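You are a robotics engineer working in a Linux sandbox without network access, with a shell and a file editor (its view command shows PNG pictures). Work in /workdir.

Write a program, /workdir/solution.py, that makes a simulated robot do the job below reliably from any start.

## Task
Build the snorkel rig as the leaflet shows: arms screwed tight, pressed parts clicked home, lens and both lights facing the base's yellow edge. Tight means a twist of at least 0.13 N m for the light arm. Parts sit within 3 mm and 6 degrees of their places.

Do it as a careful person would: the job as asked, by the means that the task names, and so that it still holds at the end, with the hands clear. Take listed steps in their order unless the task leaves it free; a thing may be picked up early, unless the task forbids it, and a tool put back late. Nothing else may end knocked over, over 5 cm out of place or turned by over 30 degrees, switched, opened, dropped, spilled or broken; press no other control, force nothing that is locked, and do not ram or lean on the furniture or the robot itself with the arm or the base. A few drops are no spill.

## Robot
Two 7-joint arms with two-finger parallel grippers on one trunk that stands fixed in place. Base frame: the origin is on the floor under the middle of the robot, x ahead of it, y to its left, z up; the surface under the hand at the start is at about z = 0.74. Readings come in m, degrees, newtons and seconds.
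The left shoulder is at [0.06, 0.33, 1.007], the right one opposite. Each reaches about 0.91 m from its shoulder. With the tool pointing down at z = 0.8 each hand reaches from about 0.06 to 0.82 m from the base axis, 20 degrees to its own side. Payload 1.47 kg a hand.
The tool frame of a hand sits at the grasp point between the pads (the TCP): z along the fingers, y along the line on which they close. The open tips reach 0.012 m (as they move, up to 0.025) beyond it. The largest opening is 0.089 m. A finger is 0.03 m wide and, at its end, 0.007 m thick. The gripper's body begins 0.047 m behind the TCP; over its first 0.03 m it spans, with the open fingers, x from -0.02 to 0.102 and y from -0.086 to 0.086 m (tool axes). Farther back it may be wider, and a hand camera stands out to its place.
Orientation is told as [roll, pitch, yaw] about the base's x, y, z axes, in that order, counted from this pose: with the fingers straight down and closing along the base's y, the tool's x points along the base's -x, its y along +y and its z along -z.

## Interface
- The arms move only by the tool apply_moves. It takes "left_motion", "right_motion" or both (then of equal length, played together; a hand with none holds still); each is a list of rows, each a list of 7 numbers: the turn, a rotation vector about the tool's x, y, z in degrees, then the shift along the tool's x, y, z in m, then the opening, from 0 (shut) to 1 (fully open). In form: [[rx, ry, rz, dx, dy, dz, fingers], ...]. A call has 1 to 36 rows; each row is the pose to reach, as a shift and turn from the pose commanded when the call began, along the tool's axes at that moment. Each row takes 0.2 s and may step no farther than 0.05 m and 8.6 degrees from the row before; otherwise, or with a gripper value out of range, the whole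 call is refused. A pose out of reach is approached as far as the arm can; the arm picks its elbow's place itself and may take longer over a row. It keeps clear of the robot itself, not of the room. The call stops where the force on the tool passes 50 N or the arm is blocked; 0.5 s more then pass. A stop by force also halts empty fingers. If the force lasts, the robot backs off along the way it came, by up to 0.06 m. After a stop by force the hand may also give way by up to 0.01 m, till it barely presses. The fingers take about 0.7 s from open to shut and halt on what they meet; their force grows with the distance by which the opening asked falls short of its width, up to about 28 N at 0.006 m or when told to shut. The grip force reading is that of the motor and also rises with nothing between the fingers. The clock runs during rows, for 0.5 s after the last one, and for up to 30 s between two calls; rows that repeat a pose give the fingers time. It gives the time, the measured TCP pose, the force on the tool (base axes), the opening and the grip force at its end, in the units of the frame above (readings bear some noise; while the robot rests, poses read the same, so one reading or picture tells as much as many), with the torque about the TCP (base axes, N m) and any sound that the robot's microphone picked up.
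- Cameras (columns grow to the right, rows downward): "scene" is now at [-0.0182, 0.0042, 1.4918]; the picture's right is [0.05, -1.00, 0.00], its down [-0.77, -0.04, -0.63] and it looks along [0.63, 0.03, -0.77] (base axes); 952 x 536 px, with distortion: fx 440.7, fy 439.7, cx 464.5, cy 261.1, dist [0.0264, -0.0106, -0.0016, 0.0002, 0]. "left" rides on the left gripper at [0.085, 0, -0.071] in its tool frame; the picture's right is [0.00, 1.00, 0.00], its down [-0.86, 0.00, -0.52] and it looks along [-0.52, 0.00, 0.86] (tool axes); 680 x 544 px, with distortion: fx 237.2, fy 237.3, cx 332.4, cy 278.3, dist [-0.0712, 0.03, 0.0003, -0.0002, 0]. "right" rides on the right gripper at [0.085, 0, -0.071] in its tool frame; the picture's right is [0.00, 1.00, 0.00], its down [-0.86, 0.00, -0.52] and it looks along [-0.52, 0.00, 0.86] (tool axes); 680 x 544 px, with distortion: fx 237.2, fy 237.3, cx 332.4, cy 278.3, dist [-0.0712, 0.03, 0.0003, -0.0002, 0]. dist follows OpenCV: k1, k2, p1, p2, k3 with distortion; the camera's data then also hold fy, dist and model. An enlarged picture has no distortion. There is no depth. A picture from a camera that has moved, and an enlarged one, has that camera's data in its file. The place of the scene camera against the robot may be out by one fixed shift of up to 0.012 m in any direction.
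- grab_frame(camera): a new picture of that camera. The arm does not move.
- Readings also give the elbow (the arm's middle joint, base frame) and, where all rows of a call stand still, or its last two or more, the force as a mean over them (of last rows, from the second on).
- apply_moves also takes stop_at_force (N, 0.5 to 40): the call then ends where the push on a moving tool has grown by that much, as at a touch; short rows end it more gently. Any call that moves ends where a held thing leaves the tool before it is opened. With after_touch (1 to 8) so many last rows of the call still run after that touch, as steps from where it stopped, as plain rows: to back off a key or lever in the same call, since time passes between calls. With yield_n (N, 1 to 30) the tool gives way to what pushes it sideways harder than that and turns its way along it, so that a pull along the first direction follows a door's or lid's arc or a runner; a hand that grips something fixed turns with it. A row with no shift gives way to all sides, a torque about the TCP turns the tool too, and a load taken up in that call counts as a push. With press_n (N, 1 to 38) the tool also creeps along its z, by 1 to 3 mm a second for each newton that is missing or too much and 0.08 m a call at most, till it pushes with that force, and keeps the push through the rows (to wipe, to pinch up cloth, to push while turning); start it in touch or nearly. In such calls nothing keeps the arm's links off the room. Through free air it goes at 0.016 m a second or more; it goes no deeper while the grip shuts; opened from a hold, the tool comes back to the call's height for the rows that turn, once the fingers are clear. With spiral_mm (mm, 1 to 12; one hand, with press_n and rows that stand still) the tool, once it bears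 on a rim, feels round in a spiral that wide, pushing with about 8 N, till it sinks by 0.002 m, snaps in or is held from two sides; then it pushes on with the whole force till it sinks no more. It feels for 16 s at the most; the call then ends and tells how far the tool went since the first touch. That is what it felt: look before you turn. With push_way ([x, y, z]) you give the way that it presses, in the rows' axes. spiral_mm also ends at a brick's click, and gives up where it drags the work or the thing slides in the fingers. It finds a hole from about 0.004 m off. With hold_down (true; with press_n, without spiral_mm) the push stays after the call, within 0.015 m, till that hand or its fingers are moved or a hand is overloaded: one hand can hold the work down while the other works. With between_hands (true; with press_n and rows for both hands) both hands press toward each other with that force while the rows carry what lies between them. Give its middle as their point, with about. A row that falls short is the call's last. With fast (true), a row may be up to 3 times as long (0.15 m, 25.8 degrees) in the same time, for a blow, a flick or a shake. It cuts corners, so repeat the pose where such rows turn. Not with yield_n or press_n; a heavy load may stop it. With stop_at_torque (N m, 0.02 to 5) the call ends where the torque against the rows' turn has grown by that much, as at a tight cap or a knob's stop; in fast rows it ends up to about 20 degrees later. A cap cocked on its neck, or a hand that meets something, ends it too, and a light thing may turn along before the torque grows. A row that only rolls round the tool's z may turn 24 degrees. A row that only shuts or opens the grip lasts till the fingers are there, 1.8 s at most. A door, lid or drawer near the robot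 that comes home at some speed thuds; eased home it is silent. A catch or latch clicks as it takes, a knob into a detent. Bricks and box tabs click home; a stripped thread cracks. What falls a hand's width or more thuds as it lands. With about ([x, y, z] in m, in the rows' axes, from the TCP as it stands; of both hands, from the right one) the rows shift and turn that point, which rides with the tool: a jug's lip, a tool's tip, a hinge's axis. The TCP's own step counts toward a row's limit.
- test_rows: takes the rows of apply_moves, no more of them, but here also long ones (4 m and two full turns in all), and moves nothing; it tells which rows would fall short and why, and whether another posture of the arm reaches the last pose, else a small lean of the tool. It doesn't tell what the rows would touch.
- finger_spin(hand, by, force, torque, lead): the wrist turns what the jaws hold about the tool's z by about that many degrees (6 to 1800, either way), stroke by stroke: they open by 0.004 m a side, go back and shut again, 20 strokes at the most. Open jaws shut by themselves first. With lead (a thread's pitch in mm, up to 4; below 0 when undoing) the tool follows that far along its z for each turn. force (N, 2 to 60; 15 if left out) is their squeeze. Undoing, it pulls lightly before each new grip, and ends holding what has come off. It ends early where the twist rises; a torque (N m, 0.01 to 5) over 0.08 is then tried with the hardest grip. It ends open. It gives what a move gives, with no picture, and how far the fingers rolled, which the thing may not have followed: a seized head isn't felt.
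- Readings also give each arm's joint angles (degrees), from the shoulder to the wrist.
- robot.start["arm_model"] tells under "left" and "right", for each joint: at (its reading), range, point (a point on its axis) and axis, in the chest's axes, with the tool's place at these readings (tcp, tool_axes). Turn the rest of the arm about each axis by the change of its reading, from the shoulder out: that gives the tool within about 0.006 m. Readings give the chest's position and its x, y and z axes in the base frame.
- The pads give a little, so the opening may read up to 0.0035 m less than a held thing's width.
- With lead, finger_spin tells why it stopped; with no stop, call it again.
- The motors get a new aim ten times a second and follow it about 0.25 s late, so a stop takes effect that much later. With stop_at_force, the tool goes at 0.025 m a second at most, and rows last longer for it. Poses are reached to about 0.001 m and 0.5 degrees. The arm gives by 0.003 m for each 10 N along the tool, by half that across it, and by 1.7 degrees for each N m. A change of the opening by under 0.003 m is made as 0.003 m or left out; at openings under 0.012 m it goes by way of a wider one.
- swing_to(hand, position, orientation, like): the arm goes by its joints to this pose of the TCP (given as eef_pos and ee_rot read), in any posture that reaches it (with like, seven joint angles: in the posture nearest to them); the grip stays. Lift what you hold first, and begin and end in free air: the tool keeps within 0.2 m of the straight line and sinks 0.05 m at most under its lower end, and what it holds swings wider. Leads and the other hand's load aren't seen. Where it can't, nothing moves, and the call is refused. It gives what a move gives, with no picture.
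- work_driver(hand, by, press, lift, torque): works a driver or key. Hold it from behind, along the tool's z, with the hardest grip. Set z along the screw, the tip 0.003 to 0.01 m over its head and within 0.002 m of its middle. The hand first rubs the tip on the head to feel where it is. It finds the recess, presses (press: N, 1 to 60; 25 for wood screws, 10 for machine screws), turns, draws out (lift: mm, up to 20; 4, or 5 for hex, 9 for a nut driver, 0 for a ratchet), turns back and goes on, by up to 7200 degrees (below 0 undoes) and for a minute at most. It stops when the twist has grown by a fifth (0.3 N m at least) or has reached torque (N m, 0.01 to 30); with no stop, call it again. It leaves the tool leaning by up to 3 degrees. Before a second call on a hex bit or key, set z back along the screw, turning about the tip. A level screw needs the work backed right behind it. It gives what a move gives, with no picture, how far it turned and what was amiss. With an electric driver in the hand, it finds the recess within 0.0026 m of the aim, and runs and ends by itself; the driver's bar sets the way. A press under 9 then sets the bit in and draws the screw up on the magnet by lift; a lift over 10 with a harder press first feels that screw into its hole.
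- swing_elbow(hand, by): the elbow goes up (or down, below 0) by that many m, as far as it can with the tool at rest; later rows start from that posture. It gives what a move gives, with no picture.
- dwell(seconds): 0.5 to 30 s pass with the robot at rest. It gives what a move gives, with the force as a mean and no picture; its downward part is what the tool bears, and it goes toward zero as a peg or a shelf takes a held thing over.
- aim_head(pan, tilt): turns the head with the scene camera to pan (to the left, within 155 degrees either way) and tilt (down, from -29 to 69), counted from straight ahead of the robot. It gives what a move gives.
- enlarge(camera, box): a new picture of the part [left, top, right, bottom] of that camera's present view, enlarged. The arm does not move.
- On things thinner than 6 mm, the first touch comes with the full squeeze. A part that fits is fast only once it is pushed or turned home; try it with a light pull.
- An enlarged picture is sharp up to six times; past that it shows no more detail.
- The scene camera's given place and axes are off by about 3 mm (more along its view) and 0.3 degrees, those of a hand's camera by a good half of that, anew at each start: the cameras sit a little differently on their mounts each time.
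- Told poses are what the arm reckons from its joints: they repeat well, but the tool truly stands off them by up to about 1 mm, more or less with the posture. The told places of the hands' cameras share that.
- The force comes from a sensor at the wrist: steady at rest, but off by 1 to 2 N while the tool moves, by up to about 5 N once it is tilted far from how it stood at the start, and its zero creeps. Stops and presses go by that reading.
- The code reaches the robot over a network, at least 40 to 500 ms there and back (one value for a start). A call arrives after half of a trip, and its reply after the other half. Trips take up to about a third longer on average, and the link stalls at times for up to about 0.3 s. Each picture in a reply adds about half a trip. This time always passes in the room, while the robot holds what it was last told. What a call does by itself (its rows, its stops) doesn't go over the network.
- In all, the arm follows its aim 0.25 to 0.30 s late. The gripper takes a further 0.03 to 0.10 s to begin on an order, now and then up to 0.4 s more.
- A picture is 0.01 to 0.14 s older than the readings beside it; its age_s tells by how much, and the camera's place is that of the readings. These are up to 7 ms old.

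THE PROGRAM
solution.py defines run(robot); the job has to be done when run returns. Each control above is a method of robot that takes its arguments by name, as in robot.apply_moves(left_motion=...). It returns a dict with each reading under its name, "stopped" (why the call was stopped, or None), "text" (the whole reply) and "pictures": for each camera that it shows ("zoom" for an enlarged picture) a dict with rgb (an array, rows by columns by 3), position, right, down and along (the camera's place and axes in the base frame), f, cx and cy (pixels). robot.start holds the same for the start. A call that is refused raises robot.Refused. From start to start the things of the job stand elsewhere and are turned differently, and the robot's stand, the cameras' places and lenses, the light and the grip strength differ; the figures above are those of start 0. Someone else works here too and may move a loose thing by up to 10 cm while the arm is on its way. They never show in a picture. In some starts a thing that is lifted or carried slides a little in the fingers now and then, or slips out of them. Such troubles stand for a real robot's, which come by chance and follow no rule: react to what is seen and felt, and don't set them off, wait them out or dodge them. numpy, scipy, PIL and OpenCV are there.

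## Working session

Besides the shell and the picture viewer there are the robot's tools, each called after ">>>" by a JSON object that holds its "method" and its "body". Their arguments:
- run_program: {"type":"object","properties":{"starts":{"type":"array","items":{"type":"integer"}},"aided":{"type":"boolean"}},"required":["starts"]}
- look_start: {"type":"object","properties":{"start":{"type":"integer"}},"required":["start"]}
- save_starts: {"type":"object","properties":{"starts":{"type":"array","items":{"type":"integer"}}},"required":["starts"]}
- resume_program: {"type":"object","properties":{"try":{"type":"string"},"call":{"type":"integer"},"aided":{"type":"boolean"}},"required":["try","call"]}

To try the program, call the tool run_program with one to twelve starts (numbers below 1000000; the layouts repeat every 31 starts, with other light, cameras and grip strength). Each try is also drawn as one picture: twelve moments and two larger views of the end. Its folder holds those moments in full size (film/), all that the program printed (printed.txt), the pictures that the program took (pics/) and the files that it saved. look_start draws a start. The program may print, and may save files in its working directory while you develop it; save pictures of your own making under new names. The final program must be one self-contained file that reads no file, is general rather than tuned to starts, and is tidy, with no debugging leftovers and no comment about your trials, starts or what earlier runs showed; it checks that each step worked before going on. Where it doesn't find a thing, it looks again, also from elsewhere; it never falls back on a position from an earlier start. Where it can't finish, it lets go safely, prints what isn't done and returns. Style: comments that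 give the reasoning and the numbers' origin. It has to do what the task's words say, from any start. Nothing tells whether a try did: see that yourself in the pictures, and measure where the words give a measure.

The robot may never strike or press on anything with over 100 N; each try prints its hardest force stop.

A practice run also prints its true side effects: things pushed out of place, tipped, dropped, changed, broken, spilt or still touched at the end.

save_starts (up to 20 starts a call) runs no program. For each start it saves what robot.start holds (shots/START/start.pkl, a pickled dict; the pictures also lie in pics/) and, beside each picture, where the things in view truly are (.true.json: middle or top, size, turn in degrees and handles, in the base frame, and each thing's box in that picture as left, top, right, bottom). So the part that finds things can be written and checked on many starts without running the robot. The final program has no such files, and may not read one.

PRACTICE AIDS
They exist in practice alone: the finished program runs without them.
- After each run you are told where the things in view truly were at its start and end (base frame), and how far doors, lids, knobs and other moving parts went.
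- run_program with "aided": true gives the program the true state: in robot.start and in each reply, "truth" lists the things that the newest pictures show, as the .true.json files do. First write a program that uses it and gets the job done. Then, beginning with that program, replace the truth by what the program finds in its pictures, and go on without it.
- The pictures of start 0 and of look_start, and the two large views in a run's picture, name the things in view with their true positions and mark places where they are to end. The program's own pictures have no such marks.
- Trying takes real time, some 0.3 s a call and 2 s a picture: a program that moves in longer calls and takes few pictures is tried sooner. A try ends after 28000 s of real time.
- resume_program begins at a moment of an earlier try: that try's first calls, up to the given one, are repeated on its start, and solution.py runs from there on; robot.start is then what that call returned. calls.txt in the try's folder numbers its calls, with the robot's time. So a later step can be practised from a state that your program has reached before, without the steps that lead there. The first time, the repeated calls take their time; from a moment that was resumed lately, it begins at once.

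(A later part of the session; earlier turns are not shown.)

```bash
cd /workdir; grep -n "    def \|^def " src/50_work.py | cut -c1-120; sed -n 215,420p src/50_work.py
```

```text
11:    def __init__(self, robot):
21:    def travel(self, hand, goal, purpose, opening=None):
38:    def park(self, but=None):
48:    def hover(self, points, earlier=(), hands=None):
77:    def overview(self, fine):
88:    def survey(self):
103:    def note_strays(self):
108:    def examine(self, hand, thing, radius=0.025):
113:    def give_up_on(self, thing, believed):
117:    def inspect(self, hand, thing, radius=0.025):
123:    def study(self, thing):
135:    def hunt(self, thing, seat=None):
162:    def measure_hold(self, hand, views=(), good=0.85):
180:        def fitted(spread, swivel=0, slide=0):
204:    def has_slid(self, hand):
211:    def locate_rig(self, views, others):
228:    def set_up(self):
263:    def in_the_way(self, thing):
276:    def choose(self, parts, seat):
282:        def options():
297:    def take(self, thing, route):
346:    def lift(self, hand, least):
367:    def let_go(self, hand, room=RELEASE):
372:    def put_down(self, hand, place):
384:    def clear_hands(self, growth=()):
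398:    def take_stock(self):
406:    def draw_near(self, seats):
424:    def stage(self, seats):
442:    def lookout(self, hand, seat, tool):
449:        def merit(T):
459:    def sight(self, hand, seat):
478:    def spiral(self, hand):
483:    def peck(self, hand, seat, level):
498:    def insert(self, hand, seat, level):
521:    def press(self, hand):
534:    def screw(self, hand, seat, level):
552:    def drive(self, hand, seat, level):
569:    def mount(self, hand, seat, end):
586:    def verify(self, hand, thing, seat, felt):
597:        def fitted(rise):
618:    def fill(self, seat):
648:    def persist(self, step, *arguments):
661:    def build(self):
677:def run(robot):
        rig = [(bench.base.kind.shape, flat), *bench.riders(bench.base, flat)]
        others = [*others, *(thing.body for thing in bench.placed(bench.base) if thing.seat is None)]
        best = (flat, 0.0)
        # Its 3 mm walls can hold a fit that is one edge out, above all along the base, where few edges tell.
        near = np.array([0 * X, X, -X, 2 * X, -2 * X, Y, -Y]) * 3 * MM
        for good, shifts in ((1, near), (0.55, level_grid(*[(-9 * MM, 10 * MM)] * 2, 6 * MM, 0).reshape(-1, 3))):
            if best[1] < good:
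                found = best_fit(views, rig, shifts @ flat[:3, :3].T, RIG_ON_TABLE, 4 * MM, others)
                best = max(best, found, key=second)
        if best[1] < 0.3:
            raise Trouble("the base isn't where it was")
        bench.base.lay(best[0])

    def set_up(self):
        """Clears the head's view, learns where everything is, and sets the three cameras right."""
        bench, base = self.bench, self.bench.base
        for hand in self.hands:
            if self.head is None:
                hand.camera.calibrate()
                hand.move(shifted(hand.aim, UP * max(0.0, 1.05 - hand.aim[2, 3])))
                hand.swing_home()
        self.robot.aim_head(pan=0, tilt=52)
        self.head = Camera(self.robot, "scene", self.robot.grab_frame(camera="scene")["pictures"]["scene"])
        finder = self.overview(fine=True)
        bench.find_table(finder)
        bench.seek(finder, [thing for thing in bench.things if thing.kind.name != "leaflet"], FROM_AFAR)
        self.note_strays()

        # The head's camera may be out by 12 mm and 0.3 degrees, or 24 mm on the table. A hand's look at the
        # base sets it right, and all that it saw.
        if base.pose is None:
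            self.hunt(base)
        if not (hand := self.hover(carry(base.pose, base.kind.rough.hull))):
            raise Trouble("no hand gets over the base")
        self.inspect(hand, base, 0.035)
        self.park()
        view = self.head.look(carry(base.pose, base.kind.rough.hull), 0.03)
        shifts = level_grid(*[(-24 * MM, 25 * MM)] * 2, 6 * MM, 0).reshape(-1, 3)
        T, met = best_fit([view], [base.body], shifts, stiffness(0.2, 8), 5 * MM, bench.bodies(base))
        if met < 0.4:
            raise Trouble("the base has been moved")
        told, true = view.pose, self.head.whole.place(base.pose @ inverse(T) @ view.pose).pose
        for thing in bench.placed(base):
            pixel = view.place(told).project(thing.middle)
            thing.lay(shifted(thing.pose, view.place(true).on_level(pixel, thing.middle[2])[0] - thing.middle))

    # ---- Taking and leaving

    def in_the_way(self, thing):
        """The loose parts that keep a hand from a thing, worst first. They are to be put outside that arm's lane."""
        bench = self.bench
        others = [other for other in bench.loose(*KINDS.values()) if other is not thing and other.kind.grasps]
        route = Route(bench, self.hands, thing, None, barred=self.barred, cloud=bench.cloud(thing, *others))
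        if not route.found:
            return []
        bench.lane = np.linspace(thing.middle, route.hand.shoulder, 30)
        grasp = route.start @ route.grasp
        room = {other: min(room_to_take(route.hand, grasp, route.width, carry(other.pose, other.kind.cloud)))
                for other in others}
        return sorted((other for other in others if room[other] < 1.2 * MM), key=room.get)

    def choose(self, parts, seat):
        """The first of these parts that has a route to the seat, with that route.

        Failing that it is what lies in a part's way, or the part with any route to a free spot. A skew of
        20 degrees lets the hand lean more toward a far part, and so gains some 30 mm of reach.
        """
        def options():
            yield from ((thing, seat, 0) for thing in parts)
            studied = [thing for thing in parts if len(thing.views) > 1]  # any other may just be misjudged
            yield from ((other, None, 0) for thing in studied for other in self.in_the_way(thing))
            yield from itertools.product(studied, [None], (0, 20, -20))

        for thing, goal, skew in options():
            route = Route(self.bench, self.hands, thing, goal, barred=self.barred, skew=skew)
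            if route.found:
                self.subject = thing
                return thing, route
        self.subject = min(parts, key=lambda thing: len(thing.views), default=None)
        self.barred = []
        raise Trouble("no hand gets at the next part")

    def take(self, thing, route):
        """Shuts the route's hand on a loose thing; tells whether it did, or has first to plan anew."""
        hand, kind = route.hand, thing.kind
        # How an askew thing lies takes two views to tell, and its grasp's own view may be a poor one.
        if not thing.views and self.bench.rested(thing, thing.pose) is None:
            points = carry(thing.pose, kind.rough.hull)
            if looker := self.hover(points, hands=[hand]) or self.hover(points):
                self.inspect(looker, thing)
                return False
        thing.lay(route.start, thing.views)
        planned = route.start @ route.grasp
        opening = route.width + route.spread + JAW_ROOM
        if not self.travel(hand, backed(planned, STANDOFF), planned, opening):
            return False
        self.inspect(hand, thing)
        grasp = thing.pose @ route.grasp
        if distance(grasp, planned) > 0.008 or angle_between(grasp, planned) > 6:
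            return False
        hand.move(backed(grasp, 0.04))
        hand.unloaded = hand.force
        try:
            if hand.grope(0.0375 * grasp[:3, 2], 0.004):
                self.barred.append((hand, grasp))
                raise Trouble(f"the hand met something over the {kind.name}")
            # From so close a neighbour may hide the thing; then the look from farther back stands.
            earlier, score = (thing.pose, thing.views), self.examine(hand, thing, 0.008)
            anew = thing.pose @ route.grasp
            moved = distance(anew, grasp) > 0.005 or angle_between(anew, grasp) > 8
            if moved and score >= SURE:
                raise Trouble(f"the {kind.name} has moved")
            if moved or score < FOUND:
                thing.lay(*earlier)
            grasp = thing.pose @ route.grasp
            hand.play([*hand.steps([grasp]), grasp])
            if hand.load()[2] > 3:
                hand.bear(0)
            hand.set_opening(0)
            if abs(hand.opening - route.width - route.spread / 2) > min(0.005, route.width / 2) + route.spread / 2:
                hand.set_opening(opening)
                thing.views = []
                raise Trouble(f"the jaws missed the {kind.name}")
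        except Trouble:
            hand.move(backed(hand.aim, STANDOFF), metres=0.02)
            raise
        hand.held, hand.hold = thing, inverse(hand.aim) @ thing.pose @ route.twist
        hand.width, hand.firmness, hand.sunk = route.width, route.firm, 0.0
        thing.lay(None)
        return True

    def lift(self, hand, least):
        """Draws the held part straight up, by least or till it is clear of all else.

        No part weighs 2 N, so with 4 N something hangs on it: then it goes back and is let go.
        """
        thing, start, cloud = hand.held, hand.aim, self.bench.cloud()
        for height in np.arange(least, least + 0.125, 0.01):
            if thing.kind.rough.gap(carry(inverse(shifted(start, height * UP) @ hand.hold), cloud)).min() > 3 * MM:
                break
        for _ in range(5):
            touched = hand.feel((start[2, 3] + height - hand.aim[2, 3]) * UP, 0.005, 4.5)
            if not touched and hand.load()[2] > -4:
                return
            if hand.load()[2] < -4:
                break
        hand.grope((start[2, 3] - hand.aim[2, 3]) * UP, 0.002)
        thing.lay(hand.aim @ hand.hold)
        self.barred.append((hand, start))
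        self.let_go(hand)
        raise Trouble(f"the {thing.kind.name} is caught")

    def let_go(self, hand, room=RELEASE):
        hand.held = None
        hand.set_opening(hand.width + room)
        hand.move(backed(hand.aim, 0.05), metres=0.015)

    def put_down(self, hand, place):
        """Stands the held thing on the table, unless it has slid so much that this has to be planned anew."""
        thing, tool = hand.held, place @ inverse(hand.hold)
        if not self.travel(hand, shifted(tool, 0.025 * UP), tool) or self.has_slid(hand):
            return
        hand.move(shifted(place @ inverse(hand.hold), 0.02 * UP), metres=0.015)
        if not hand.grope(-0.016 * UP, 0.004):
            hand.grope(-0.006 * UP, 0.001)
        thing.lay(place)
        self.let_go(hand, JAW_ROOM)
        self.inspect(hand, thing)

    def clear_hands(self, growth=()):
        """Puts down whatever is held: in a stable way if that can be done, else as it hangs."""
        bench = self.bench
        for hand, attempt in itertools.product(self.hands, range(8)):
            if thing := hand.held:
                route = Route(bench, self.hands, thing, None, hand, self.barred, np.vstack([bench.cloud(), *growth]))
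                if route.found:
                    self.put_down(hand, route.end)
                elif spots := bench.free_spots():
                    place = spots[attempt % len(spots)]
                    self.put_down(hand, thing.kind.lying((hand.aim @ hand.hold)[:3, :3], *place))
        if any(hand.held for hand in self.hands):
            raise Trouble("there is nowhere to put a part down")

    def take_stock(self):
        """Begins a step, or takes it up again: after a failed attempt, how the part lies is not taken on trust."""
        self.clear_hands()
        self.survey()
        if self.subject and self.subject.loose is not None:
            self.subject.views = []
            self.study(self.subject)

    def draw_near(self, seats):
        """Pulls the rig nearer by its bar, if one of these seats is beyond an upright hand."""
        base, width = self.bench.base, 0.028
        ways = [[(hand.shoulder - seat.pose(self.bench)[:3, 3]) * (1, 1, 0) for hand in self.hands] for seat in seats]
        way = max((min(each, key=np.linalg.norm) for each in ways), key=np.linalg.norm)
        if np.linalg.norm(way) < UPRIGHT_REACH:
            return
        self.take_stock()
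        grasps = [base.pose @ pose((0, 0, 97 * MM + tip_reach(width)), tool_axes(yaw)) for yaw in (0, 180)]
        hand, grasp = min(itertools.product(self.hands, grasps), key=lambda pair: pair[0].effort(pair[1]))
        if not self.travel(hand, backed(grasp, STANDOFF), grasp, width + JAW_ROOM) or hand.grope(-STANDOFF * UP, 0.004):
            raise Trouble("no hand gets at the bar")
        hand.set_opening(0)
        hand.play(hand.steps([shifted(grasp, way - (UPRIGHT_REACH - 0.015) * unit(way))], 0.004))
        base.lay(shifted(base.pose, (hand.pose - grasp)[:3, 3] * (1, 1, 0)))
```

```bash
cd /workdir; sed -n 1,175p src/30_hand.py
```

```text
# ----------------------------------------------------------------------------------------------
# The hands
# ----------------------------------------------------------------------------------------------

HANGING = np.diag([-1.0, 1.0, -1.0])  # the tool's axes at roll = pitch = yaw = 0
WIDEST = 0.089
MOST_ROWS = 36
HOME_JOINTS = np.array([-140.0, 55, 145, 127, -30, 100, 35])  # elbow up and out, each joint well inside its range
UPPER_ARM = Shape(lambda s: s.rod(95, (-90, 300)), 30.0)  # from the shoulder, as wide as the head sees it
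GIVE = np.array([0.15, 0.15, 0.3]) * MM  # for each newton, along the tool's axes, as the robot's description has it
THREAD_LEAD = 1.25  # mm a turn, as on the posts' 8 mm threads
# N m, call by call: well over the 0.13 asked for, and under the 0.22 at which pads of the usual
# strength slip. The thread's three turns take up the first call; the last two are for a weak grip.
TWISTS = (0.19, 0.19, 0.17, 0.15)


class Trouble(Exception):
    """A move didn't do what it should; the table is looked over and the step is taken up again."""


class Blocked(Trouble):
    """The arm didn't get to a pose; that pose is no good for another try."""


def tool_axes(yaw, lean=(0.0, 0.0)):
    """The tool turned by yaw about the vertical, then leaned by a level rotation vector (degrees)."""
    return Rotation.from_rotvec([*lean, 0], degrees=True).as_matrix() @ turn(UP, yaw) @ HANGING


def yaw_and_lean(T):
    axis = np.cross(-UP, T[:3, 2])
    lean = unit(axis) * np.degrees(np.arctan2(np.linalg.norm(axis), -T[2, 2]))
    return yaw_of(Rotation.from_rotvec(-lean, degrees=True).as_matrix() @ T[:3, :3] @ HANGING), lean[:2]


class Hand:
    """One arm with its gripper: keeps the readings and turns wanted poses into rows."""

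    def __init__(self, robot, name):
        self.robot, self.name = robot, name
        self.side = 1 if name == "left" else -1
        self.shoulder = np.array([0.06, 0.33 * self.side, 1.007])
        self.clicked = False
        self.read(robot.start)
        # The commanded pose. The arm follows it more closely than the readings' noise of 0.3 mm.
        self.aim = self.pose
        self.unloaded = self.force
        self.fingers = 1.0
        self.held = self.hold = None  # the thing in the jaws, and its pose in the tool's frame
        self.width = self.firmness = self.sunk = None  # of that grasp, and how far the thing has slid out of it
        # Out to its own side, where neither the hand nor the arm hides the table from the head.
        self.home = pose((0.32, 0.53 * self.side, 1.1), tool_axes(180 + 40 * self.side))
        self.camera = HandCamera(self)

    def read(self, reply):
        def value(key):
            return np.array(reply[f"{self.name}_{key}"], float)
        axes = Rotation.from_euler("xyz", value("ee_rot"), degrees=True).as_matrix() @ HANGING
        self.pose = pose(value("eef_pos"), axes)
        self.force, self.opening, self.joints = value("wrist_force"), float(value("opening")), value("joint angles")
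        self.elbow = value("elbow")
        self.clicked |= bool(re.search("snap|click", str(reply.get("heard"))))
        return reply

    def upper_arm(self):
        return UPPER_ARM, pose(self.shoulder, resting(self.shoulder - self.elbow).T)

    def wrist(self, tcp, along, forearm=None):
        """Where the forearm ends: 0.247 m up the tool and 0.076 m aside, by robot.start["arm_model"].

        Aside is toward the side that the forearm comes from, which for a stretched arm is the shoulder's.
        """
        axle = tcp - 0.247 * along
        inward = self.shoulder - axle if forearm is None else forearm
        return axle + 0.076 * unit(inward - along * (inward * along).sum(-1, keepdims=True))

    def wrists(self, T):
        """The places where the wrist may be for a tool pose, since the arm picks its elbow's place itself:
        raised, and swung to either side. The links of 0.298 and 0.351 m tell how steep the forearm is.

        On both arms the wrist's motor stands out 45 mm farther to the right, so each place is given twice.
        """
        straight = self.wrist(T[:3, 3], T[:3, 2])
        span, inward = np.linalg.norm(self.shoulder - straight), unit(self.shoulder - straight)
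        steep = np.arccos(min(1.0, (span ** 2 + 0.351 ** 2 - 0.298 ** 2) / (2 * span * 0.351))) + np.radians(13)
        aside, swing = unit(np.cross(inward, UP)), np.radians([[-40], [0], [40]])
        raised = np.cos(swing) * np.cross(aside, inward) + np.sin(swing) * aside
        forearms = np.vstack([inward, np.cos(steep) * inward + np.sin(steep) * raised])
        places = self.wrist(T[:3, 3], T[:3, 2], forearms)
        return np.vstack([places, places + 0.045 * unit(np.cross(forearms, T[:3, 2]))])

    def effort(self, T, slack=0.0, rolls=True):
        """How awkward tool poses are for this arm: about 0 at ease, 1 near a limit, infinite beyond.

        Upper arm and forearm make 0.648 m; the last joint ends with the camera toward the forearm.
        """
        tcp, along, camera = T[..., :3, 3], T[..., :3, 2], T[..., :3, 0]
        arm = self.wrist(tcp, along) - self.shoulder
        stretch, arm = np.linalg.norm(arm, axis=-1), unit(arm)
        bend = (arm * along).sum(-1)
        roll = np.degrees(np.arccos(np.clip((unit(arm - along * bend[..., None]) * camera).sum(-1), -1, 1))) * rolls
        beyond = (stretch > 0.644 + slack) | (stretch < 0.17 - slack) | (roll > 150)
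        strain = np.maximum(0, (stretch - 0.54) / 0.09) ** 2 + (roll / 150) ** 4 + 0.1 * roll / 150
        return np.where(beyond, np.inf, strain)

    def bearing(self, position):
        return np.degrees(np.arctan2(position[1] - self.shoulder[1], position[0] - self.shoulder[0]))

    def roll(self, T):
        """The wrist's turn for a pose, 0 with the camera straight away from the shoulder.

        The last joint ends at 175 degrees either way, so no move may take this through 180.
        """
        return wrapped(yaw_and_lean(T)[0] - self.bearing(T[:3, 3]) - 180)

    def present_roll(self):
        roll = self.roll(self.aim)
        return roll - 360 * np.round((roll - self.side * self.joints[6]) / 360)

    def steps(self, poses, metres=0.048, degrees=8.0):
        """Poses a row apart along straight lines from the present aim through these poses."""
        here, roll, out = self.aim, self.present_roll(), []
        for there in poses:
            lean, next_lean = yaw_and_lean(here)[1], yaw_and_lean(there)[1]
            next_roll = self.roll(there)
            if abs(wrapped(next_roll - roll)) < 25 and abs(roll + wrapped(next_roll - roll)) < 205:
                next_roll = roll + wrapped(next_roll - roll)
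            yaw = roll + self.bearing(here[:3, 3]) + 180
            spin = next_roll + self.bearing(there[:3, 3]) + 180 - yaw
            swing = abs(spin) + np.linalg.norm(next_lean - lean)
            n = int(np.ceil(max(distance(here, there) / metres, swing / degrees, 1)))
            for t in np.arange(1, n + 1) / n:
                axes = tool_axes(yaw + spin * t, lean + (next_lean - lean) * t)
                out.append(pose(here[:3, 3] + (there - here)[:3, 3] * t, axes))
            here, roll = there, next_roll
        return out

    def rows(self, poses):
        """Rows for these poses. A turn is counted on past 180 degrees, so that it doesn't go back the long way."""
        rows, last = [], np.zeros(3)
        for move in (inverse(self.aim) @ T for T in poses):
            vector = Rotation.from_matrix(move[:3, :3]).as_rotvec(degrees=True)
            last = min(vector, vector - 360 * unit(vector), key=lambda v: np.linalg.norm(v - last))
            rows.append([*map(float, last), *map(float, move[:3, 3]), self.fingers])
        return rows

    def reaches(self, poses):
        """Whether the arm, from its present posture, could follow these poses to within 8 mm and 3 degrees."""
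        poses = poses[::-1][::-(-len(poses) // MOST_ROWS)][::-1]
        text = self.robot.test_rows(**{f"{self.name}_motion": self.rows(poses)})["text"]
        return all(float(metres) < 0.008 and float(degrees) < 3
                   for metres, degrees in re.findall(r"short by ([\d.]+) m and ([\d.]+) degrees", text))

    def play(self, poses, **options):
        """Plays poses as rows; gives why the arm stopped, or None. Jaws that close right up have lost their part."""
        stopped = None
        for i in range(0, len(poses), MOST_ROWS):
            chunk = poses[i:i + MOST_ROWS]
            reply = self.read(self.robot.apply_moves(**{f"{self.name}_motion": self.rows(chunk)}, **options))
            stopped = reply["stopped"] or next((note for note in reply if "leant on" in note), None)
            self.aim = self.pose if stopped else chunk[-1]
            if self.held and self.opening < 0.5 * self.width:
                thing, self.held = self.held, None
                hanging = self.pose @ self.hold
                thing.lose(thing.kind.lying(hanging[:3, :3], *carry(hanging, thing.kind.shape.middle)[:2], TABLE_Z))
                self.set_opening(self.width)  # shut, the jaws might take hold of the post that the part was on
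                raise Trouble(f"the {thing.kind.name} slipped out of the hand")
            if stopped:
                break
        return stopped

    def follow(self, poses):
        """Goes through free air by poses a row apart and comes to rest; tells whether it got there.

        An arm that falls short doesn't stop the call, so only the readings tell. One that meets
```

```bash
cd /workdir; sed -n 175,262p src/30_hand.py; sed -n 618,680p src/50_work.py
```

```text
        An arm that falls short doesn't stop the call, so only the readings tell. One that meets
        something goes two rows back along its way.
        """
        way = [self.aim, *poses]
        for i in range(0, len(poses), MOST_ROWS - 1):
            stretch = poses[i:i + MOST_ROWS - 1]
            for attempt in itertools.count():
                if self.play([*stretch, stretch[-1]]):
                    reached = np.argmin([distance(T, self.aim) + 0.005 * angle_between(T, self.aim) for T in way])
                    self.play(self.steps([way[max(0, reached - 2)]]))
                    return False
                if distance(self.pose, self.aim) < 2 * MM and angle_between(self.pose, self.aim) < 1.5:
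                    break
                self.aim = self.pose
                stretch = self.steps(stretch[-1:])
                if attempt == 2 or len(stretch) > 4:
                    return False
        return True

    def move(self, *poses, metres=0.048):
        if not self.follow(self.steps(poses, metres)):
            raise Blocked(f"the {self.name} hand didn't get through")

    def feel(self, by, metres=0.002, force=4):
        """Shifts straight by a vector till the hand touches something; tells whether it did.

        A stop comes 0.25 s late, so at 2 mm a row a touch of 4 N peaks at some 12 N.
        """
        start, n = self.aim, max(1, int(np.ceil(np.linalg.norm(by) / metres)))
        stopped = self.play([shifted(start, by * t) for t in np.arange(1, n + 1) / n], stop_at_force=force)
        if stopped and "row's line" in stopped:
            self.aim = shifted(start, unit(by) * (unit(by) @ (self.pose - start)[:3, 3]))
        return bool(stopped)

    def grope(self, by, metres):
        """As feel, but a touch counts only if it comes again, since the force reading jitters on the move."""
        goal = self.aim[:3, 3] + by
        for attempt in range(4):
            before = self.aim
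            if not self.feel(goal - before[:3, 3], 0.002 if attempt % 2 else metres):
                return False
            if attempt and distance(before, self.aim) < 1.2 * MM:
                break
        return True

    def load(self):
        return self.force - self.unloaded

    def bear(self, push):
        """Comes to push straight down with this force; tells whether it did. A click or 3 mm of way end it early.

        A plain push would also shove sideways by half as much, since the arm gives unevenly. And the force
        changes by only a fifth to a half of what that give promises, so it is felt for in steps.
        """
        start, heard, axes = self.pose, self.clicked, self.aim[:3, :3]
        for _ in range(14):
            wanted = self.load()[2] + np.clip(1.6 * (push - self.load()[2]), -25, 10)
            self.play([shifted(self.aim, axes @ (GIVE * ((self.load() - wanted * UP) @ axes)))] * 2)
            if self.clicked != heard or abs(self.pose - start)[2, 3] > 3 * MM:
                break
            if abs(push - self.load()[2]) < 1.5:
                return True
        return False

    def set_opening(self, width):
        fingers = float(np.clip(width / WIDEST, 0, 1))
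        if fingers != self.fingers or abs(width - self.opening) > 3 * MM:
            self.fingers = fingers
            self.play([self.aim])

    def swing_home(self):
        """Goes home by the joints, which also undoes a posture that has drifted toward their limits."""
        angles = Rotation.from_matrix(self.home[:3, :3] @ HANGING).as_euler("xyz", degrees=True)
        with contextlib.suppress(self.robot.Refused):
            self.read(self.robot.swing_to(hand=self.name, position=self.home[:3, 3].tolist(),
                                          orientation=angles.tolist(), like=HOME_JOINTS.tolist()))
            self.aim = self.pose
        if distance(self.aim, self.home) > 0.02:
            self.move(self.home)

    def spin(self, degrees, twist):
        """Turns the held part on its thread by up to so many degrees; gives whether it came tight, and the turn."""
        reply = self.read(self.robot.finger_spin(hand=self.name, by=degrees, lead=np.copysign(THREAD_LEAD, degrees),
                                                 torque=twist))
        self.aim = self.pose
        return "torque" in str(reply["stopped"]), reply.get("fingers rolled", 0)
    def fill(self, seat):
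        """Brings a part to this seat, by way of the table where it has to; each turn of the loop plans anew."""
        bench, goal = self.bench, seat
        self.take_stock()
        for thing in bench.missing():
            if thing.kind is seat.kind and seat.thing is None:
                self.hunt(thing, seat)
        for _ in range(30):
            if seat.thing:
                return
            if hand := next((hand for hand in self.hands if hand.held), None):
                route = Route(bench, self.hands, hand.held, goal, hand, self.barred)
                if not route.found:
                    break
                if route.final:
                    self.mount(hand, seat, route.end)
                else:
                    self.put_down(hand, route.end)
                continue
            parts = sorted(bench.loose(seat.kind), key=lambda thing: distance(thing.pose, seat.pose(bench)))
            thing, route = self.choose(parts, seat)
            hand, goal = route.hand, route.seat
            if self.take(thing, route):
                # A part that is already part of the way in is driven on from there.
                rise = seat.rise(bench, hand.aim @ hand.hold) if goal else np.inf
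                if rise > seat.mouths[0, 2] - 2 * MM or not self.drive(hand, seat, hand.aim[2, 3] - rise):
                    self.lift(hand, LIFT)
        if seat.thing is None:
            raise Trouble(f"no way takes the {seat.kind.name} home")

    def persist(self, step, *arguments):
        """Takes a step up again after each trouble; gives the last one if it never got through."""
        self.barred, self.subject, trouble = [], None, None
        self.bench.mistaken, self.bench.lane = [], np.zeros((0, 3))
        for _ in range(ATTEMPTS):
            try:
                return step(*arguments)
            except Exception as error:  # a refused call or a fit that breaks down is met like any Trouble
                trouble = error
                if isinstance(error, Blocked) and self.errand:
                    self.barred.append(self.errand)
        return trouble

    def build(self):
        seats = leaflet_seats()
        trouble = self.persist(self.set_up)
        for i, seat in enumerate(seats):
            if not trouble and seats[i - 1].kind.name == "bar":  # the arms come next, which double the rig's height
                self.persist(self.draw_near, seats[i:i + 2])
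                self.persist(self.stage, seats[i:])
            trouble = trouble or self.persist(self.fill, seat)
        self.persist(self.clear_hands)
        self.persist(self.park)
        if trouble:
            print(f"Stopped: {trouble}. Not mounted:", ", ".join(seat.kind.name for seat in seats if not seat.thing))
        else:
            print("The snorkel rig is built.")


def run(robot):
    Builder(robot).build()
```

```bash
cd /workdir; sed -n 60,241p src/40_plan.py
```

```text
        T = pose((*place[:2], max(z, T[2, 3])), T[:3, :3])
        for _ in range(30):
            if np.isfinite(hand.effort(T, rolls=False)):
                break
            T = shifted(T, 0.01 * unit((hand.shoulder - T[:3, 3]) * (1, 1, 0)))
        return T

    def ways():
        yield [goal]
        heights = np.arange(min(start[2, 3], goal[2, 3]) + 0.03, 1.2, 0.04)
        for z in heights:
            yield [via(start, z), goal]
            yield [via(goal, z), goal]
            yield [via(start, z), via(goal, z), goal]
        for z, x, y in itertools.product(heights[::2], (0.32, 0.45), (0.2, 0.4, 0.0)):
            yield [via(start, z), via(goal, z, (x, hand.side * y)), via(goal, z), goal]

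    ends = [min(0.02, clearance(hand, T, width, cloud, load) - MM) for T in (start, goal)]
    best = (-np.inf, None)
    for corners in ways():
        worst = np.inf
        for T in hand.steps(corners, 0.015, 6.0):
            # Near either end there can be no more room than the end itself has.
            asked = min(0.02, *(room + 0.25 * distance(T, end) for room, end in zip(ends, (start, goal))))
            gap = clearance(hand, T, width, cloud, load) if np.isfinite(hand.effort(T, 0.004, False)) else -1
            worst = min(worst, gap - asked if gap > min(asked, 4 * MM) else -np.inf)
            if worst <= best[0]:
                break
        if worst > best[0]:
            best = (worst, corners)
        if worst >= 0:
            break
    return best[1] and hand.steps(best[1])


class Route:
    """The cheapest chain of grasps that takes a part from where it is to one of its seats.

    Each link is one hand with one grasp. Between links the part rests on a free spot of the table,
    which lets it change hands, come into easy reach or be turned over by up to twice STEEPEST.
    All poses are first costed by reach alone; only those on the best chain are checked for room,
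    and the chain is sought anew till all of it has been checked.

    It gives hand, grasp (the tool in the part's frame), width, start (the part's pose, spun to
    suit), end (where that grasp takes it) and final (whether that is a seat). Without a seat it
    ends on a free spot. The hands keep clear of the bench's cloud, unless another is given.
    With skew, the jaws come down that many degrees off square, and turn the part as they shut.
    """

    def __init__(self, bench, hands, thing, seat, holder=None, barred=(), cloud=None, skew=0):
        kind = self.kind = thing.kind
        self.skew, self.spread = skew, 0.026 * np.tan(np.radians(abs(skew)))  # the jaws have to be that much wider
        self.hands, self.seat, self.cloud = hands, seat, bench.cloud(thing) if cloud is None else cloud
        now = holder.aim @ holder.hold if holder else thing.pose
        if holder:
            # What has slid far out of the jaws may still be lowered into a plain seat, but not pressed or screwed.
            depth = max(holder.firmness - holder.sunk, MM)
            firmness = holder.firmness if seat and not seat.fixing and depth > 2 * MM else depth
            grasps, starts = [(inverse(holder.hold), holder.width, firmness, 0), *kind.grasps], []
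        else:
            # Tenths of a mm of error in its height shouldn't decide whether the tips keep off the table.
            rested = bench.rested(thing, now)
            exact = rested is not None and distance(rested, now) < 2 * MM and angle_between(rested, now) < 3
            start = spun(rested if exact else now, kind.shape.middle, skew)
            grasps, starts = kind.grasps, [start @ same for same in kind.alike]
        self.tools, self.widths, self.firmness, self.ranks = (np.array(column) for column in zip(*grasps))
        seats = [seat.pose(bench) @ spin for spin in kind.spins] if seat else []
        spots = bench.free_spots(thing)
        rests = [T for spot in spots for T in kind.all_yaws(kind.stable, spot, TABLE_Z, 30)]
        groups = [[T @ spin for spin in kind.spins if abs((T @ spin)[2, 1]) < 0.1 or kind.period] for T in rests]
        # Failing a stable way, a part is let down as it hangs, and left to topple.
        hanging = [[T] for spot in spots if not seat for T in kind.all_yaws([now[:3, :3]], spot, TABLE_Z + 4 * MM, 30)]
        groups += hanging
        self.poses = np.array([*starts, *seats, *itertools.chain(*groups)])
        self.first_seat, self.first_rest = len(starts), len(starts) + len(seats)
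        self.node = np.repeat(np.arange(len(groups)), [len(group) for group in groups])
        self.cost = self.costs()
        self.cost[len(self.poses) - len(hanging):] += 2 * RELAY_COST
        if not seat:  # what is only put aside is best left the way up that it was
            alike = np.abs(self.poses[self.first_rest:, 2, :3] @ now[2, :3])
            self.cost[self.first_rest:] += 1.5 * (1 - alike)[:, None, None]
        self.checked = np.zeros(self.cost.shape, bool)
        for hand, T in barred:
            self.bar(hand, T)
        self.found = self.solve(holder)

    def costs(self):
        """cost[pose, hand, grasp] from lean, reach, the wrist's turn and the table alone."""
        cost = np.full((len(self.poses), len(self.hands), len(self.tools)), np.inf)
        p, g = np.nonzero(-self.poses[:, 2, :3] @ self.tools[:, :3, 2].T > np.cos(np.radians(STEEPEST)))
        tools = self.poses[p] @ self.tools[g]
        tips = tools[:, 2, 3] + tools[:, 2, 2] * tip_reach(self.widths[g])
        low = tips - 0.015 * np.abs(tools[:, 2, 0]) - (self.widths[g] / 2 + 0.012) * np.abs(tools[:, 2, 1])
        seated = (p >= self.first_seat) & (p < self.first_rest)
        lean = np.degrees(np.arccos(np.clip(-tools[:, 2, 2], -1, 1)))
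        easy = self.seat.lean if self.seat else 1
        # The hand's camera stands out so far that it is the first to meet the table on that side.
        low = np.minimum(low, tools[:, 2] @ (0.114, 0, -0.055, 1))
        # A shallow grip lets a part swivel; a leaning hand is worse at a seat than over the table.
        own = 0.008 / self.firmness[g] + 0.5 * self.ranks[g] + (lean / np.where(seated, easy, 45)) ** 2
        # A part that lies off the table rests on something, be it known or not; the tips keep to half its height.
        floors = np.r_[[carry(T, self.kind.shape.hull)[:, 2].min() for T in self.poses[:self.first_seat]], TABLE_Z]
        floor = (TABLE_Z + np.maximum(floors[np.minimum(p, self.first_seat)], TABLE_Z)) / 2
        own[(low < floor + 1.2 * MM) | seated & ((lean > 1.8 * easy + 3) | (self.firmness[g] < 5 * MM))] = np.inf
        raised = tools.copy()
        raised[:, 2, 3] += np.where(seated, self.seat.travel + 0.02 if self.seat else 0, LIFT)
        for h, hand in enumerate(self.hands):
            cost[p, h, g] = own + np.max([hand.effort(T) for T in (tools, raised, backed(tools, STANDOFF))], 0)
        return cost

    def bar(self, hand, T):
        """Rules out tool poses close to one that failed."""
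        tools = self.poses[:, None] @ self.tools
        close = (np.linalg.norm(tools[..., :3, 3] - T[:3, 3], axis=-1) < 0.03) \
            & ((tools[..., :3, :3] * T[:3, :3]).sum((-1, -2)) > 1 + 2 * np.cos(np.radians(22)))
        self.cost[:, self.hands.index(hand)][close] = np.inf

    def crowding(self, p, h, g):
        """What it costs that a hand has little room at this pose; infinite if it has none."""
        hand, part, width = self.hands[h], self.poses[p], self.widths[g]
        T = part @ self.tools[g]
        own = carry(part, self.kind.cloud)
        if clearance(hand, T, width + RELEASE, own) < 0.5 * MM:
            return np.inf
        if self.first_seat <= p < self.first_rest:
            tests = [(T, width), (T, width + RELEASE), (backed(T, 0.03), width + RELEASE),
                     (shifted(T, self.seat.travel / 2 * UP), width)]
            return np.inf if any(clearance(hand, *test, self.cloud) < 1.2 * MM for test in tests) else 0.0
        if p >= self.first_rest and self.kind.rough.gap(carry(inverse(part), self.cloud)).min() < 0.02:
            return np.inf
        room = room_to_take(hand, T, width + self.spread, self.cloud)
        gaps = list(itertools.takewhile(lambda gap: gap > 1.2 * MM, room))
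        return 1.5 * max(0.0, 1 - min(gaps) / (8 * MM)) if len(gaps) == 4 else np.inf

    def chain(self, holder):
        """The best chain by the present costs, as (pose, hand, grasp) numbers for each taking and leaving."""
        starts, seats, rests = np.split(self.cost, [self.first_seat, self.first_rest])
        bounds = np.flatnonzero(np.diff(self.node, prepend=-1))
        nodes = np.minimum.reduceat(rests, bounds) if len(rests) else rests
        taking = starts.min(0, initial=np.inf)
        if holder:
            taking[self.hands.index(holder), 0] = 0.0
        # leaving[k]: the cost from holding the part in some grasp on, with k more rests on the way.
        leaving, onward = [seats.min(0, initial=np.inf)], [None]
        for k in range(4):
            onward.append(RELAY_COST + (nodes + leaving[k]).min((1, 2)) if self.seat or k else np.zeros(len(nodes)))
            leaving.append((nodes + onward[-1][:, None, None]).min(0, initial=np.inf))
            totals = [(taking + cost).min() for cost in leaving]
            if min(totals) < RELAY_COST * (k + 2):
                break
        k = int(np.argmin(totals))
        if not np.isfinite(totals[k]):
            return None
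        h, g = np.unravel_index((taking + leaving[k]).argmin(), taking.shape)
        links = [] if holder else [(starts[:, h, g].argmin(), h, g)]
        while k > 0:
            node = (nodes[:, h, g] + onward[k]).argmin()
            rows = self.first_rest + np.flatnonzero(self.node == node)
            links.append((rows[self.cost[rows, h, g].argmin()], h, g))
            k -= 1
            if not self.seat and k == 0:
                return links
            h, g = np.unravel_index((nodes[node] + leaving[k]).argmin(), taking.shape)
            links.append((rows[self.cost[rows, h, g].argmin()], h, g))
        return [*links, (self.first_seat + seats[:, h, g].argmin(), h, g)]

    def solve(self, holder):
        while links := self.chain(holder):
            unchecked = [link for link in links if not self.checked[link]]
            for link in unchecked:
                self.cost[link] += self.crowding(*link)
                self.checked[link] = True
            if not unchecked:
                p, h, g = links[0 if holder else 1]
                self.hand, self.width, self.firm = self.hands[h], self.widths[g], self.firmness[g]
                self.end, self.final = self.poses[p], p < self.first_rest
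                self.start = spun(self.poses[links[0][0]], self.kind.shape.middle, -self.skew)
                tips = carry(self.tools[g], tip_reach(self.width) * Z)
                self.twist = inverse(self.start) @ spun(self.start, tips, self.skew)
                self.grasp = self.twist @ self.tools[g]
                return True
        return False
```

```bash
cd /workdir; export OMP_NUM_THREADS=1; python3 dev/ov.py 033_start183 57,58,59,60,63,64 3; grep -n '"bar"' -A8 src/15_parts.py | head -40; grep -n "def bar_shape" -A16 src/15_parts.py; sed -n '/def grasps/,/^    def /p' src/15_parts.py | head -50
```

```text
291:    Kind("bar", bar_shape, "steel", 1, 180, usual=[turn(X, a) @ -Z for a in (0, 20, 40)], fallen=[Y], stable=[-Z],
292-         askew=[X], pinches=[(Y, (-15, 15), (-14, 14), (0, 8)), (X, (-4.9, 4.9), (0, 0), (8, 17))]),
293-    Kind("camera", camera_shape, "white", fallen=BLOCK_SIDES, likenesses=180 * np.eye(3),
294-         pinches=[(axis, (-31, 31), (-15, 15), (0, 52)) for axis in (Y, X)]),
295-    # The filter's holder leaves the housing's front bare only above it and at the cartridge's end.
296-    Kind("housing", housing_shape, "clear", fallen=BLOCK_SIDES,
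297-         pinches=[(Y, (-43, 43), (-19, 19), (31, 42)), (Y, (19, 43), (-19, 19), (0, 42)),
298-                  (Z, (-43, 43), (-19, 19), (0, 42))]),
299-)}
--
342:    bar = Seat("bar", (0, 0, 95.5), 18.5, 25, mouths=[(x, 0, 18.5) for x in posts])
343-    arms = [Seat("arm", (x, 0, 104), 10, 25, fixing="screw", lean=0.5) for x in posts]
344-    return [
345-        housing,
346-        Seat("cartridge", (33.15, 0, 14.8), 38.5, 35, housing),
347-        Seat("camera", (-8, 0, 14.8), 38.5, 45, housing),
348-        Seat("lid", (0, 0, 47.2), 20, 55, housing, "press"),
349-        Seat("filter", (-8, -26.6, 14.4), 56, 32, housing, mouths=[(0, 0, 27)]),
350-        *(Seat("grip", (x, 0, 11), 103, 30) for x in posts),
76:def bar_shape(s):
77-    s.box((-116, 116), (-14, 14), (0, 8), "steel", 0.7).rod(4.9, (8, 17), "steel", chamfer=0.8)
78-    for x in (-100, 100):
79-        s.rod(5.9, (7.9, 8.05), None, (x, 0, 0))
80-
81-
82-def arm_shape(s):
83-    s.rod(13, (0, 15.5)).rod(7.87, (15.5, 103.1), "black").rod(5, (103.1, 114.2), "steel", chamfer=1.2)
84-
85-
86-def float_shape(s):
87-    s.turned([(0, 0), (22, 0), (23, 1), (23, 41), (22, 42), (9.8, 42), (8.6, 40.8), (0, 40.8)], "orange")
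88-
89-
90-def level_shape(s):
91-    s.rod(13.1, (0, 6.6), "black").rod(13, (6.6, 14.9), "green")
92-    s.rod(13.1, (14.9, 16.4), chamfer=0.7).rod(11, (16.3, 16.5), "green")
    def grasps_on(axis, *block):
        """(tool pose in the part's frame, width, firmness) for every way round to pinch this block.

        Firmness is the depth of the grip, but far less on a mere stub or off the part's middle, where
        a push would tip it. A stub may also lie near a corner of the pads, which lets a leaning hand
        reach down to it. A low part can be turned over with the pads' corners off the table only
        between leans of 35 and 55 degrees, and no more than 4.8 mm deep. A plate that lies flat is taken by
        its edges with those corners, which end 1.4 mm over the table.
        """
        low, high = np.array(block, float).T * MM
        middle, size = (low + high) / 2, high - low
        face = np.stack(np.meshgrid(*np.linspace(low, high, 25).T), -1).reshape(-1, 3) - middle
        width, stub, plate = size @ axis, size.max() < 0.012, axis[1] == 0 and 0 < size[1] < 6 * MM
        turning = (35, 145, 215, 325) if not stub and (size * (1 - axis)).max() < 0.02 else ()
        for closing, angle in itertools.product((axis, -axis), (*range(0, 360, 10), *turning)):
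            along = turn(closing, angle) @ (Y if axis[2] else -Z)
            across = np.cross(closing, along)
            axes, tips = np.c_[across, closing, along], along * tip_reach(width)
            depths = DEPTHS if angle % 10 == 0 else [0.0048]
            for aside, depth in itertools.product((-0.01, 0, 0.01) if stub else (0,), depths):
                covered = face[np.abs(face @ across - aside) < 0.012] @ along
                if depth < np.ptp(covered) + 0.012:
                    tcp = middle + across * aside + along * (covered.min() + depth) - tips
                    firmness = min(depth, 6 * MM) / 2 if stub else depth / 10 if abs(middle[0]) > 0.02 else depth
                    yield pose(tcp, axes), width, firmness
            if plate and abs(along[1]) > 0.5:
                down = Y * np.sign(along[1])
                corner = 0.015 * across * np.sign(round(across @ down, 3))
                yield pose(middle + down * (size[1] / 2 - 1.4 * MM) - corner - tips, axes), width, 3 * MM

    def nearest_alike(self, T, other):
```

View /workdir/pics/m.png

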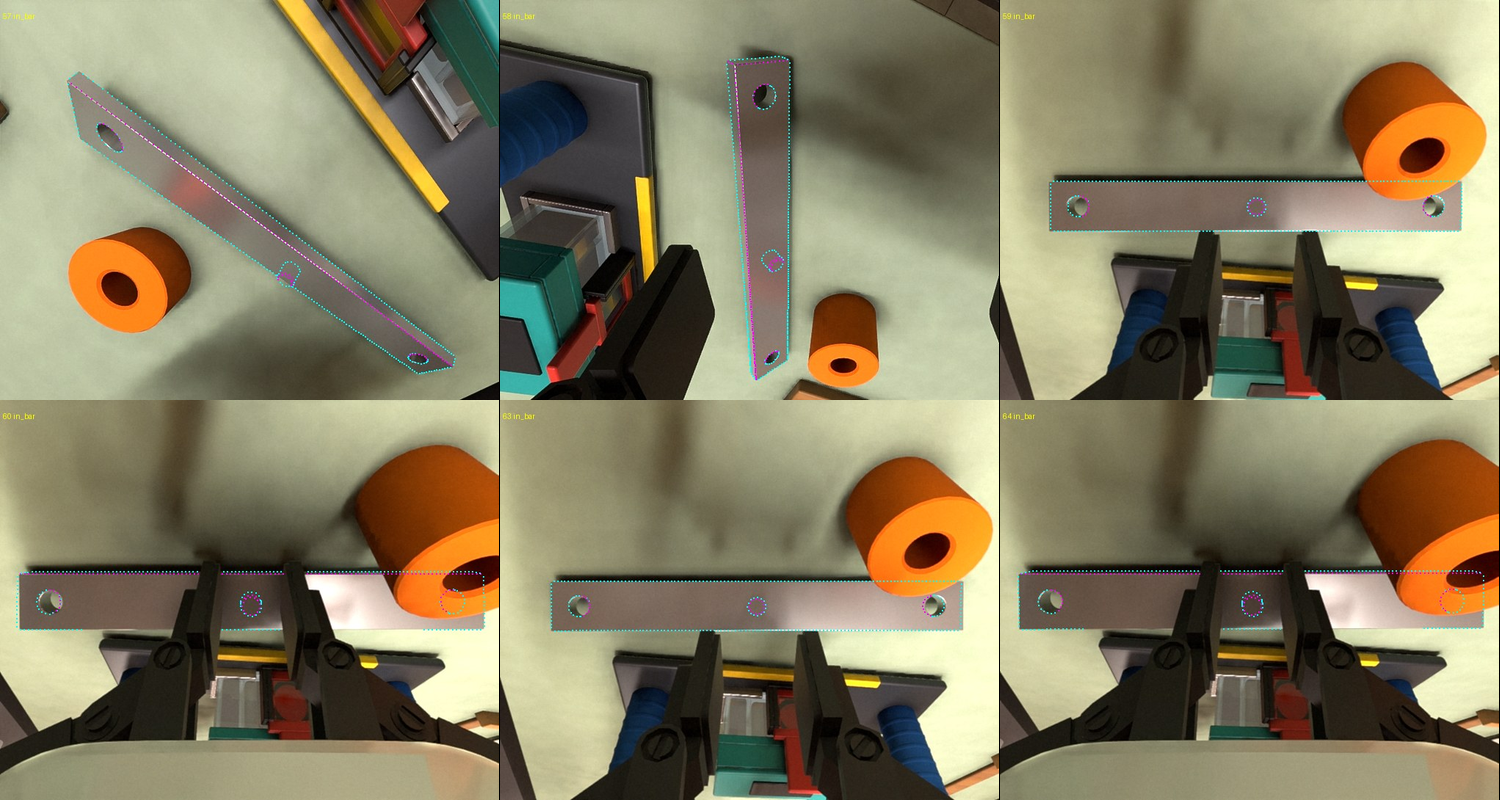

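```bash
cd /workdir; sed -n 214,240p runs/033_start157/calls.txt | cut -c1-260; awk '/TROUBLE|=====/' runs/033_start157/log.txt | tail -n 12 | cut -c1-150; tail -n 5 runs/033_start157/log.txt | cut -c1-200; sed -n 1,58p src/40_plan.py
```

```text
214 455.7 s apply_moves
215 456.1 s enlarge
216 459.1 s apply_moves
217 459.6 s test_rows
218 464.1 s apply_moves
219 466.1 s apply_moves
220 466.5 s enlarge
221 477.4 s apply_moves
222 477.8 s test_rows
223 479.5 s apply_moves
224 479.9 s enlarge
225 500.4 s apply_moves
226 500.9 s test_rows
227 504.8 s apply_moves
228 505.2 s enlarge
229 507.3 s apply_moves
230 510.2 s apply_moves
231 510.6 s enlarge
232 519.6 s apply_moves
233 521.1 s apply_moves
234 523.6 s apply_moves
235 556.3 s apply_moves
236 558.6 s apply_moves
237 562.1 s swing_to
[524s c234] ===== bar [ 0.   0.  95.5] cpu289
[524s c234] TROUBLE there is nowhere to put a part down
[524s c234] ===== bar [ 0.   0.  95.5] cpu303
[524s c234] TROUBLE there is nowhere to put a part down
[524s c234] ===== bar [ 0.   0.  95.5] cpu319
[524s c234] TROUBLE there is nowhere to put a part down
[524s c234] ===== bar [ 0.   0.  95.5] cpu336
[524s c234] TROUBLE there is nowhere to put a part down
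[524s c234] ===== bar [ 0.   0.  95.5] cpu353
[524s c234] TROUBLE there is nowhere to put a part down
[524s c234] ===== bar [ 0.   0.  95.5] cpu372
[524s c234] TROUBLE there is nowhere to put a part down
[524s c234] NOGO l [401   4 796]y100l[-10   2] 0s q[-159  -77  146   22   43   82  -73] at [760 102 818]y99l[-10   0] 
[524s c234] ROUTE bar held 2.1s NONE
[524s c234] NOGO l [401 -96 796]y100l[-10   2] 0s q[-159  -77  146   22   43   82  -73] at [760 102 818]y99l[-10   0] 
[562s c237] swing l [-161  -68  165   27   24   84  -70] [-142   52  136  119  -34  101   40] 4s 
[562s c237] END cpu538
# ----------------------------------------------------------------------------------------------
# Planning: where a hand fits, by which way it gets there, and which grasps take a part home
# ----------------------------------------------------------------------------------------------

STEEPEST = 56  # degrees of lean; beyond it the wrist comes down among the things on the table
STANDOFF = 0.06  # a hand looks at a part from this far back along its fingers
LIFT = 0.035  # clears the holders' pegs and slot, and the things' own neighbours
JAW_ROOM = 0.018  # the jaws open this much wider than a part to come over it
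RELEASE = 0.009  # and this much to let it go
RELAY_COST = 4.0  # of putting a part down and taking it anew, on the scale of Hand.effort


def clearance(hand, T, width, cloud, load=None):
    """The least gap, up to 30 mm, between the cloud or the table and a hand at T with its load."""
    most = 0.03
    local = carry(inverse(T), cloud)
    near = local[(np.abs(local - (0.03, 0, -0.14)) < (0.125, 0.13, 0.2)).all(1)]
    gripper = gripper_shape(round(min(width, WIDEST) / MM))
    gaps = [gripper.gap(near).min(initial=most), carry(T, gripper.hull)[:, 2].min() - TABLE_Z]
    # The elbow rides above the line from the shoulder, so a 75 mm sleeve round that line holds the forearm.
    ways = hand.wrists(T) - hand.shoulder
    high = cloud[cloud[:, 2] > hand.shoulder[2] + min(ways[:, 2].min(), 0) - 0.11] - hand.shoulder
    reach, squares = high @ ways.T, (ways * ways).sum(1)
    along = np.clip(reach / squares, 0, 1)
    apart = (high * high).sum(1)[:, None] - along * (2 * reach - along * squares)
    gaps.append(np.sqrt(np.abs(apart).min(initial=1.0)) - 0.075)
    if load:
        shape, held = load
        local = carry(inverse(held), local)
        near = local[np.linalg.norm(local - shape.middle, axis=1) < shape.radius + most]
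        gaps += [shape.gap(near).min(initial=most), carry(T @ held, shape.hull)[:, 2].min() - TABLE_Z]
    return min(gaps)


def backed(T, by):
    return T @ pose((0, 0, -by))


def spun(T, point, degrees):
    """T turned about the vertical through one of its own points."""
    return nudged(T, np.r_[np.radians(degrees) * UP, 0, 0, 0], carry(T, point))


def room_to_take(hand, T, width, cloud):
    """The gaps that a hand leaves as it comes to a grasp and lifts the part, one by one."""
    for by in (0, 0.025, STANDOFF):
        yield clearance(hand, backed(T, by), width + JAW_ROOM, cloud)
    yield clearance(hand, shifted(T, LIFT * UP), width, cloud)


def find_way(hand, goal, cloud):
    """Poses, a row apart, that take a hand to the goal by the lowest way that leaves 20 mm of room.

    Failing that it is the roomiest way, and None if each would come within 4 mm of something.
    """
    start, width, load = hand.aim, hand.opening, hand.held and (hand.held.kind.rough, hand.hold)

    def via(T, z, other=None):
```

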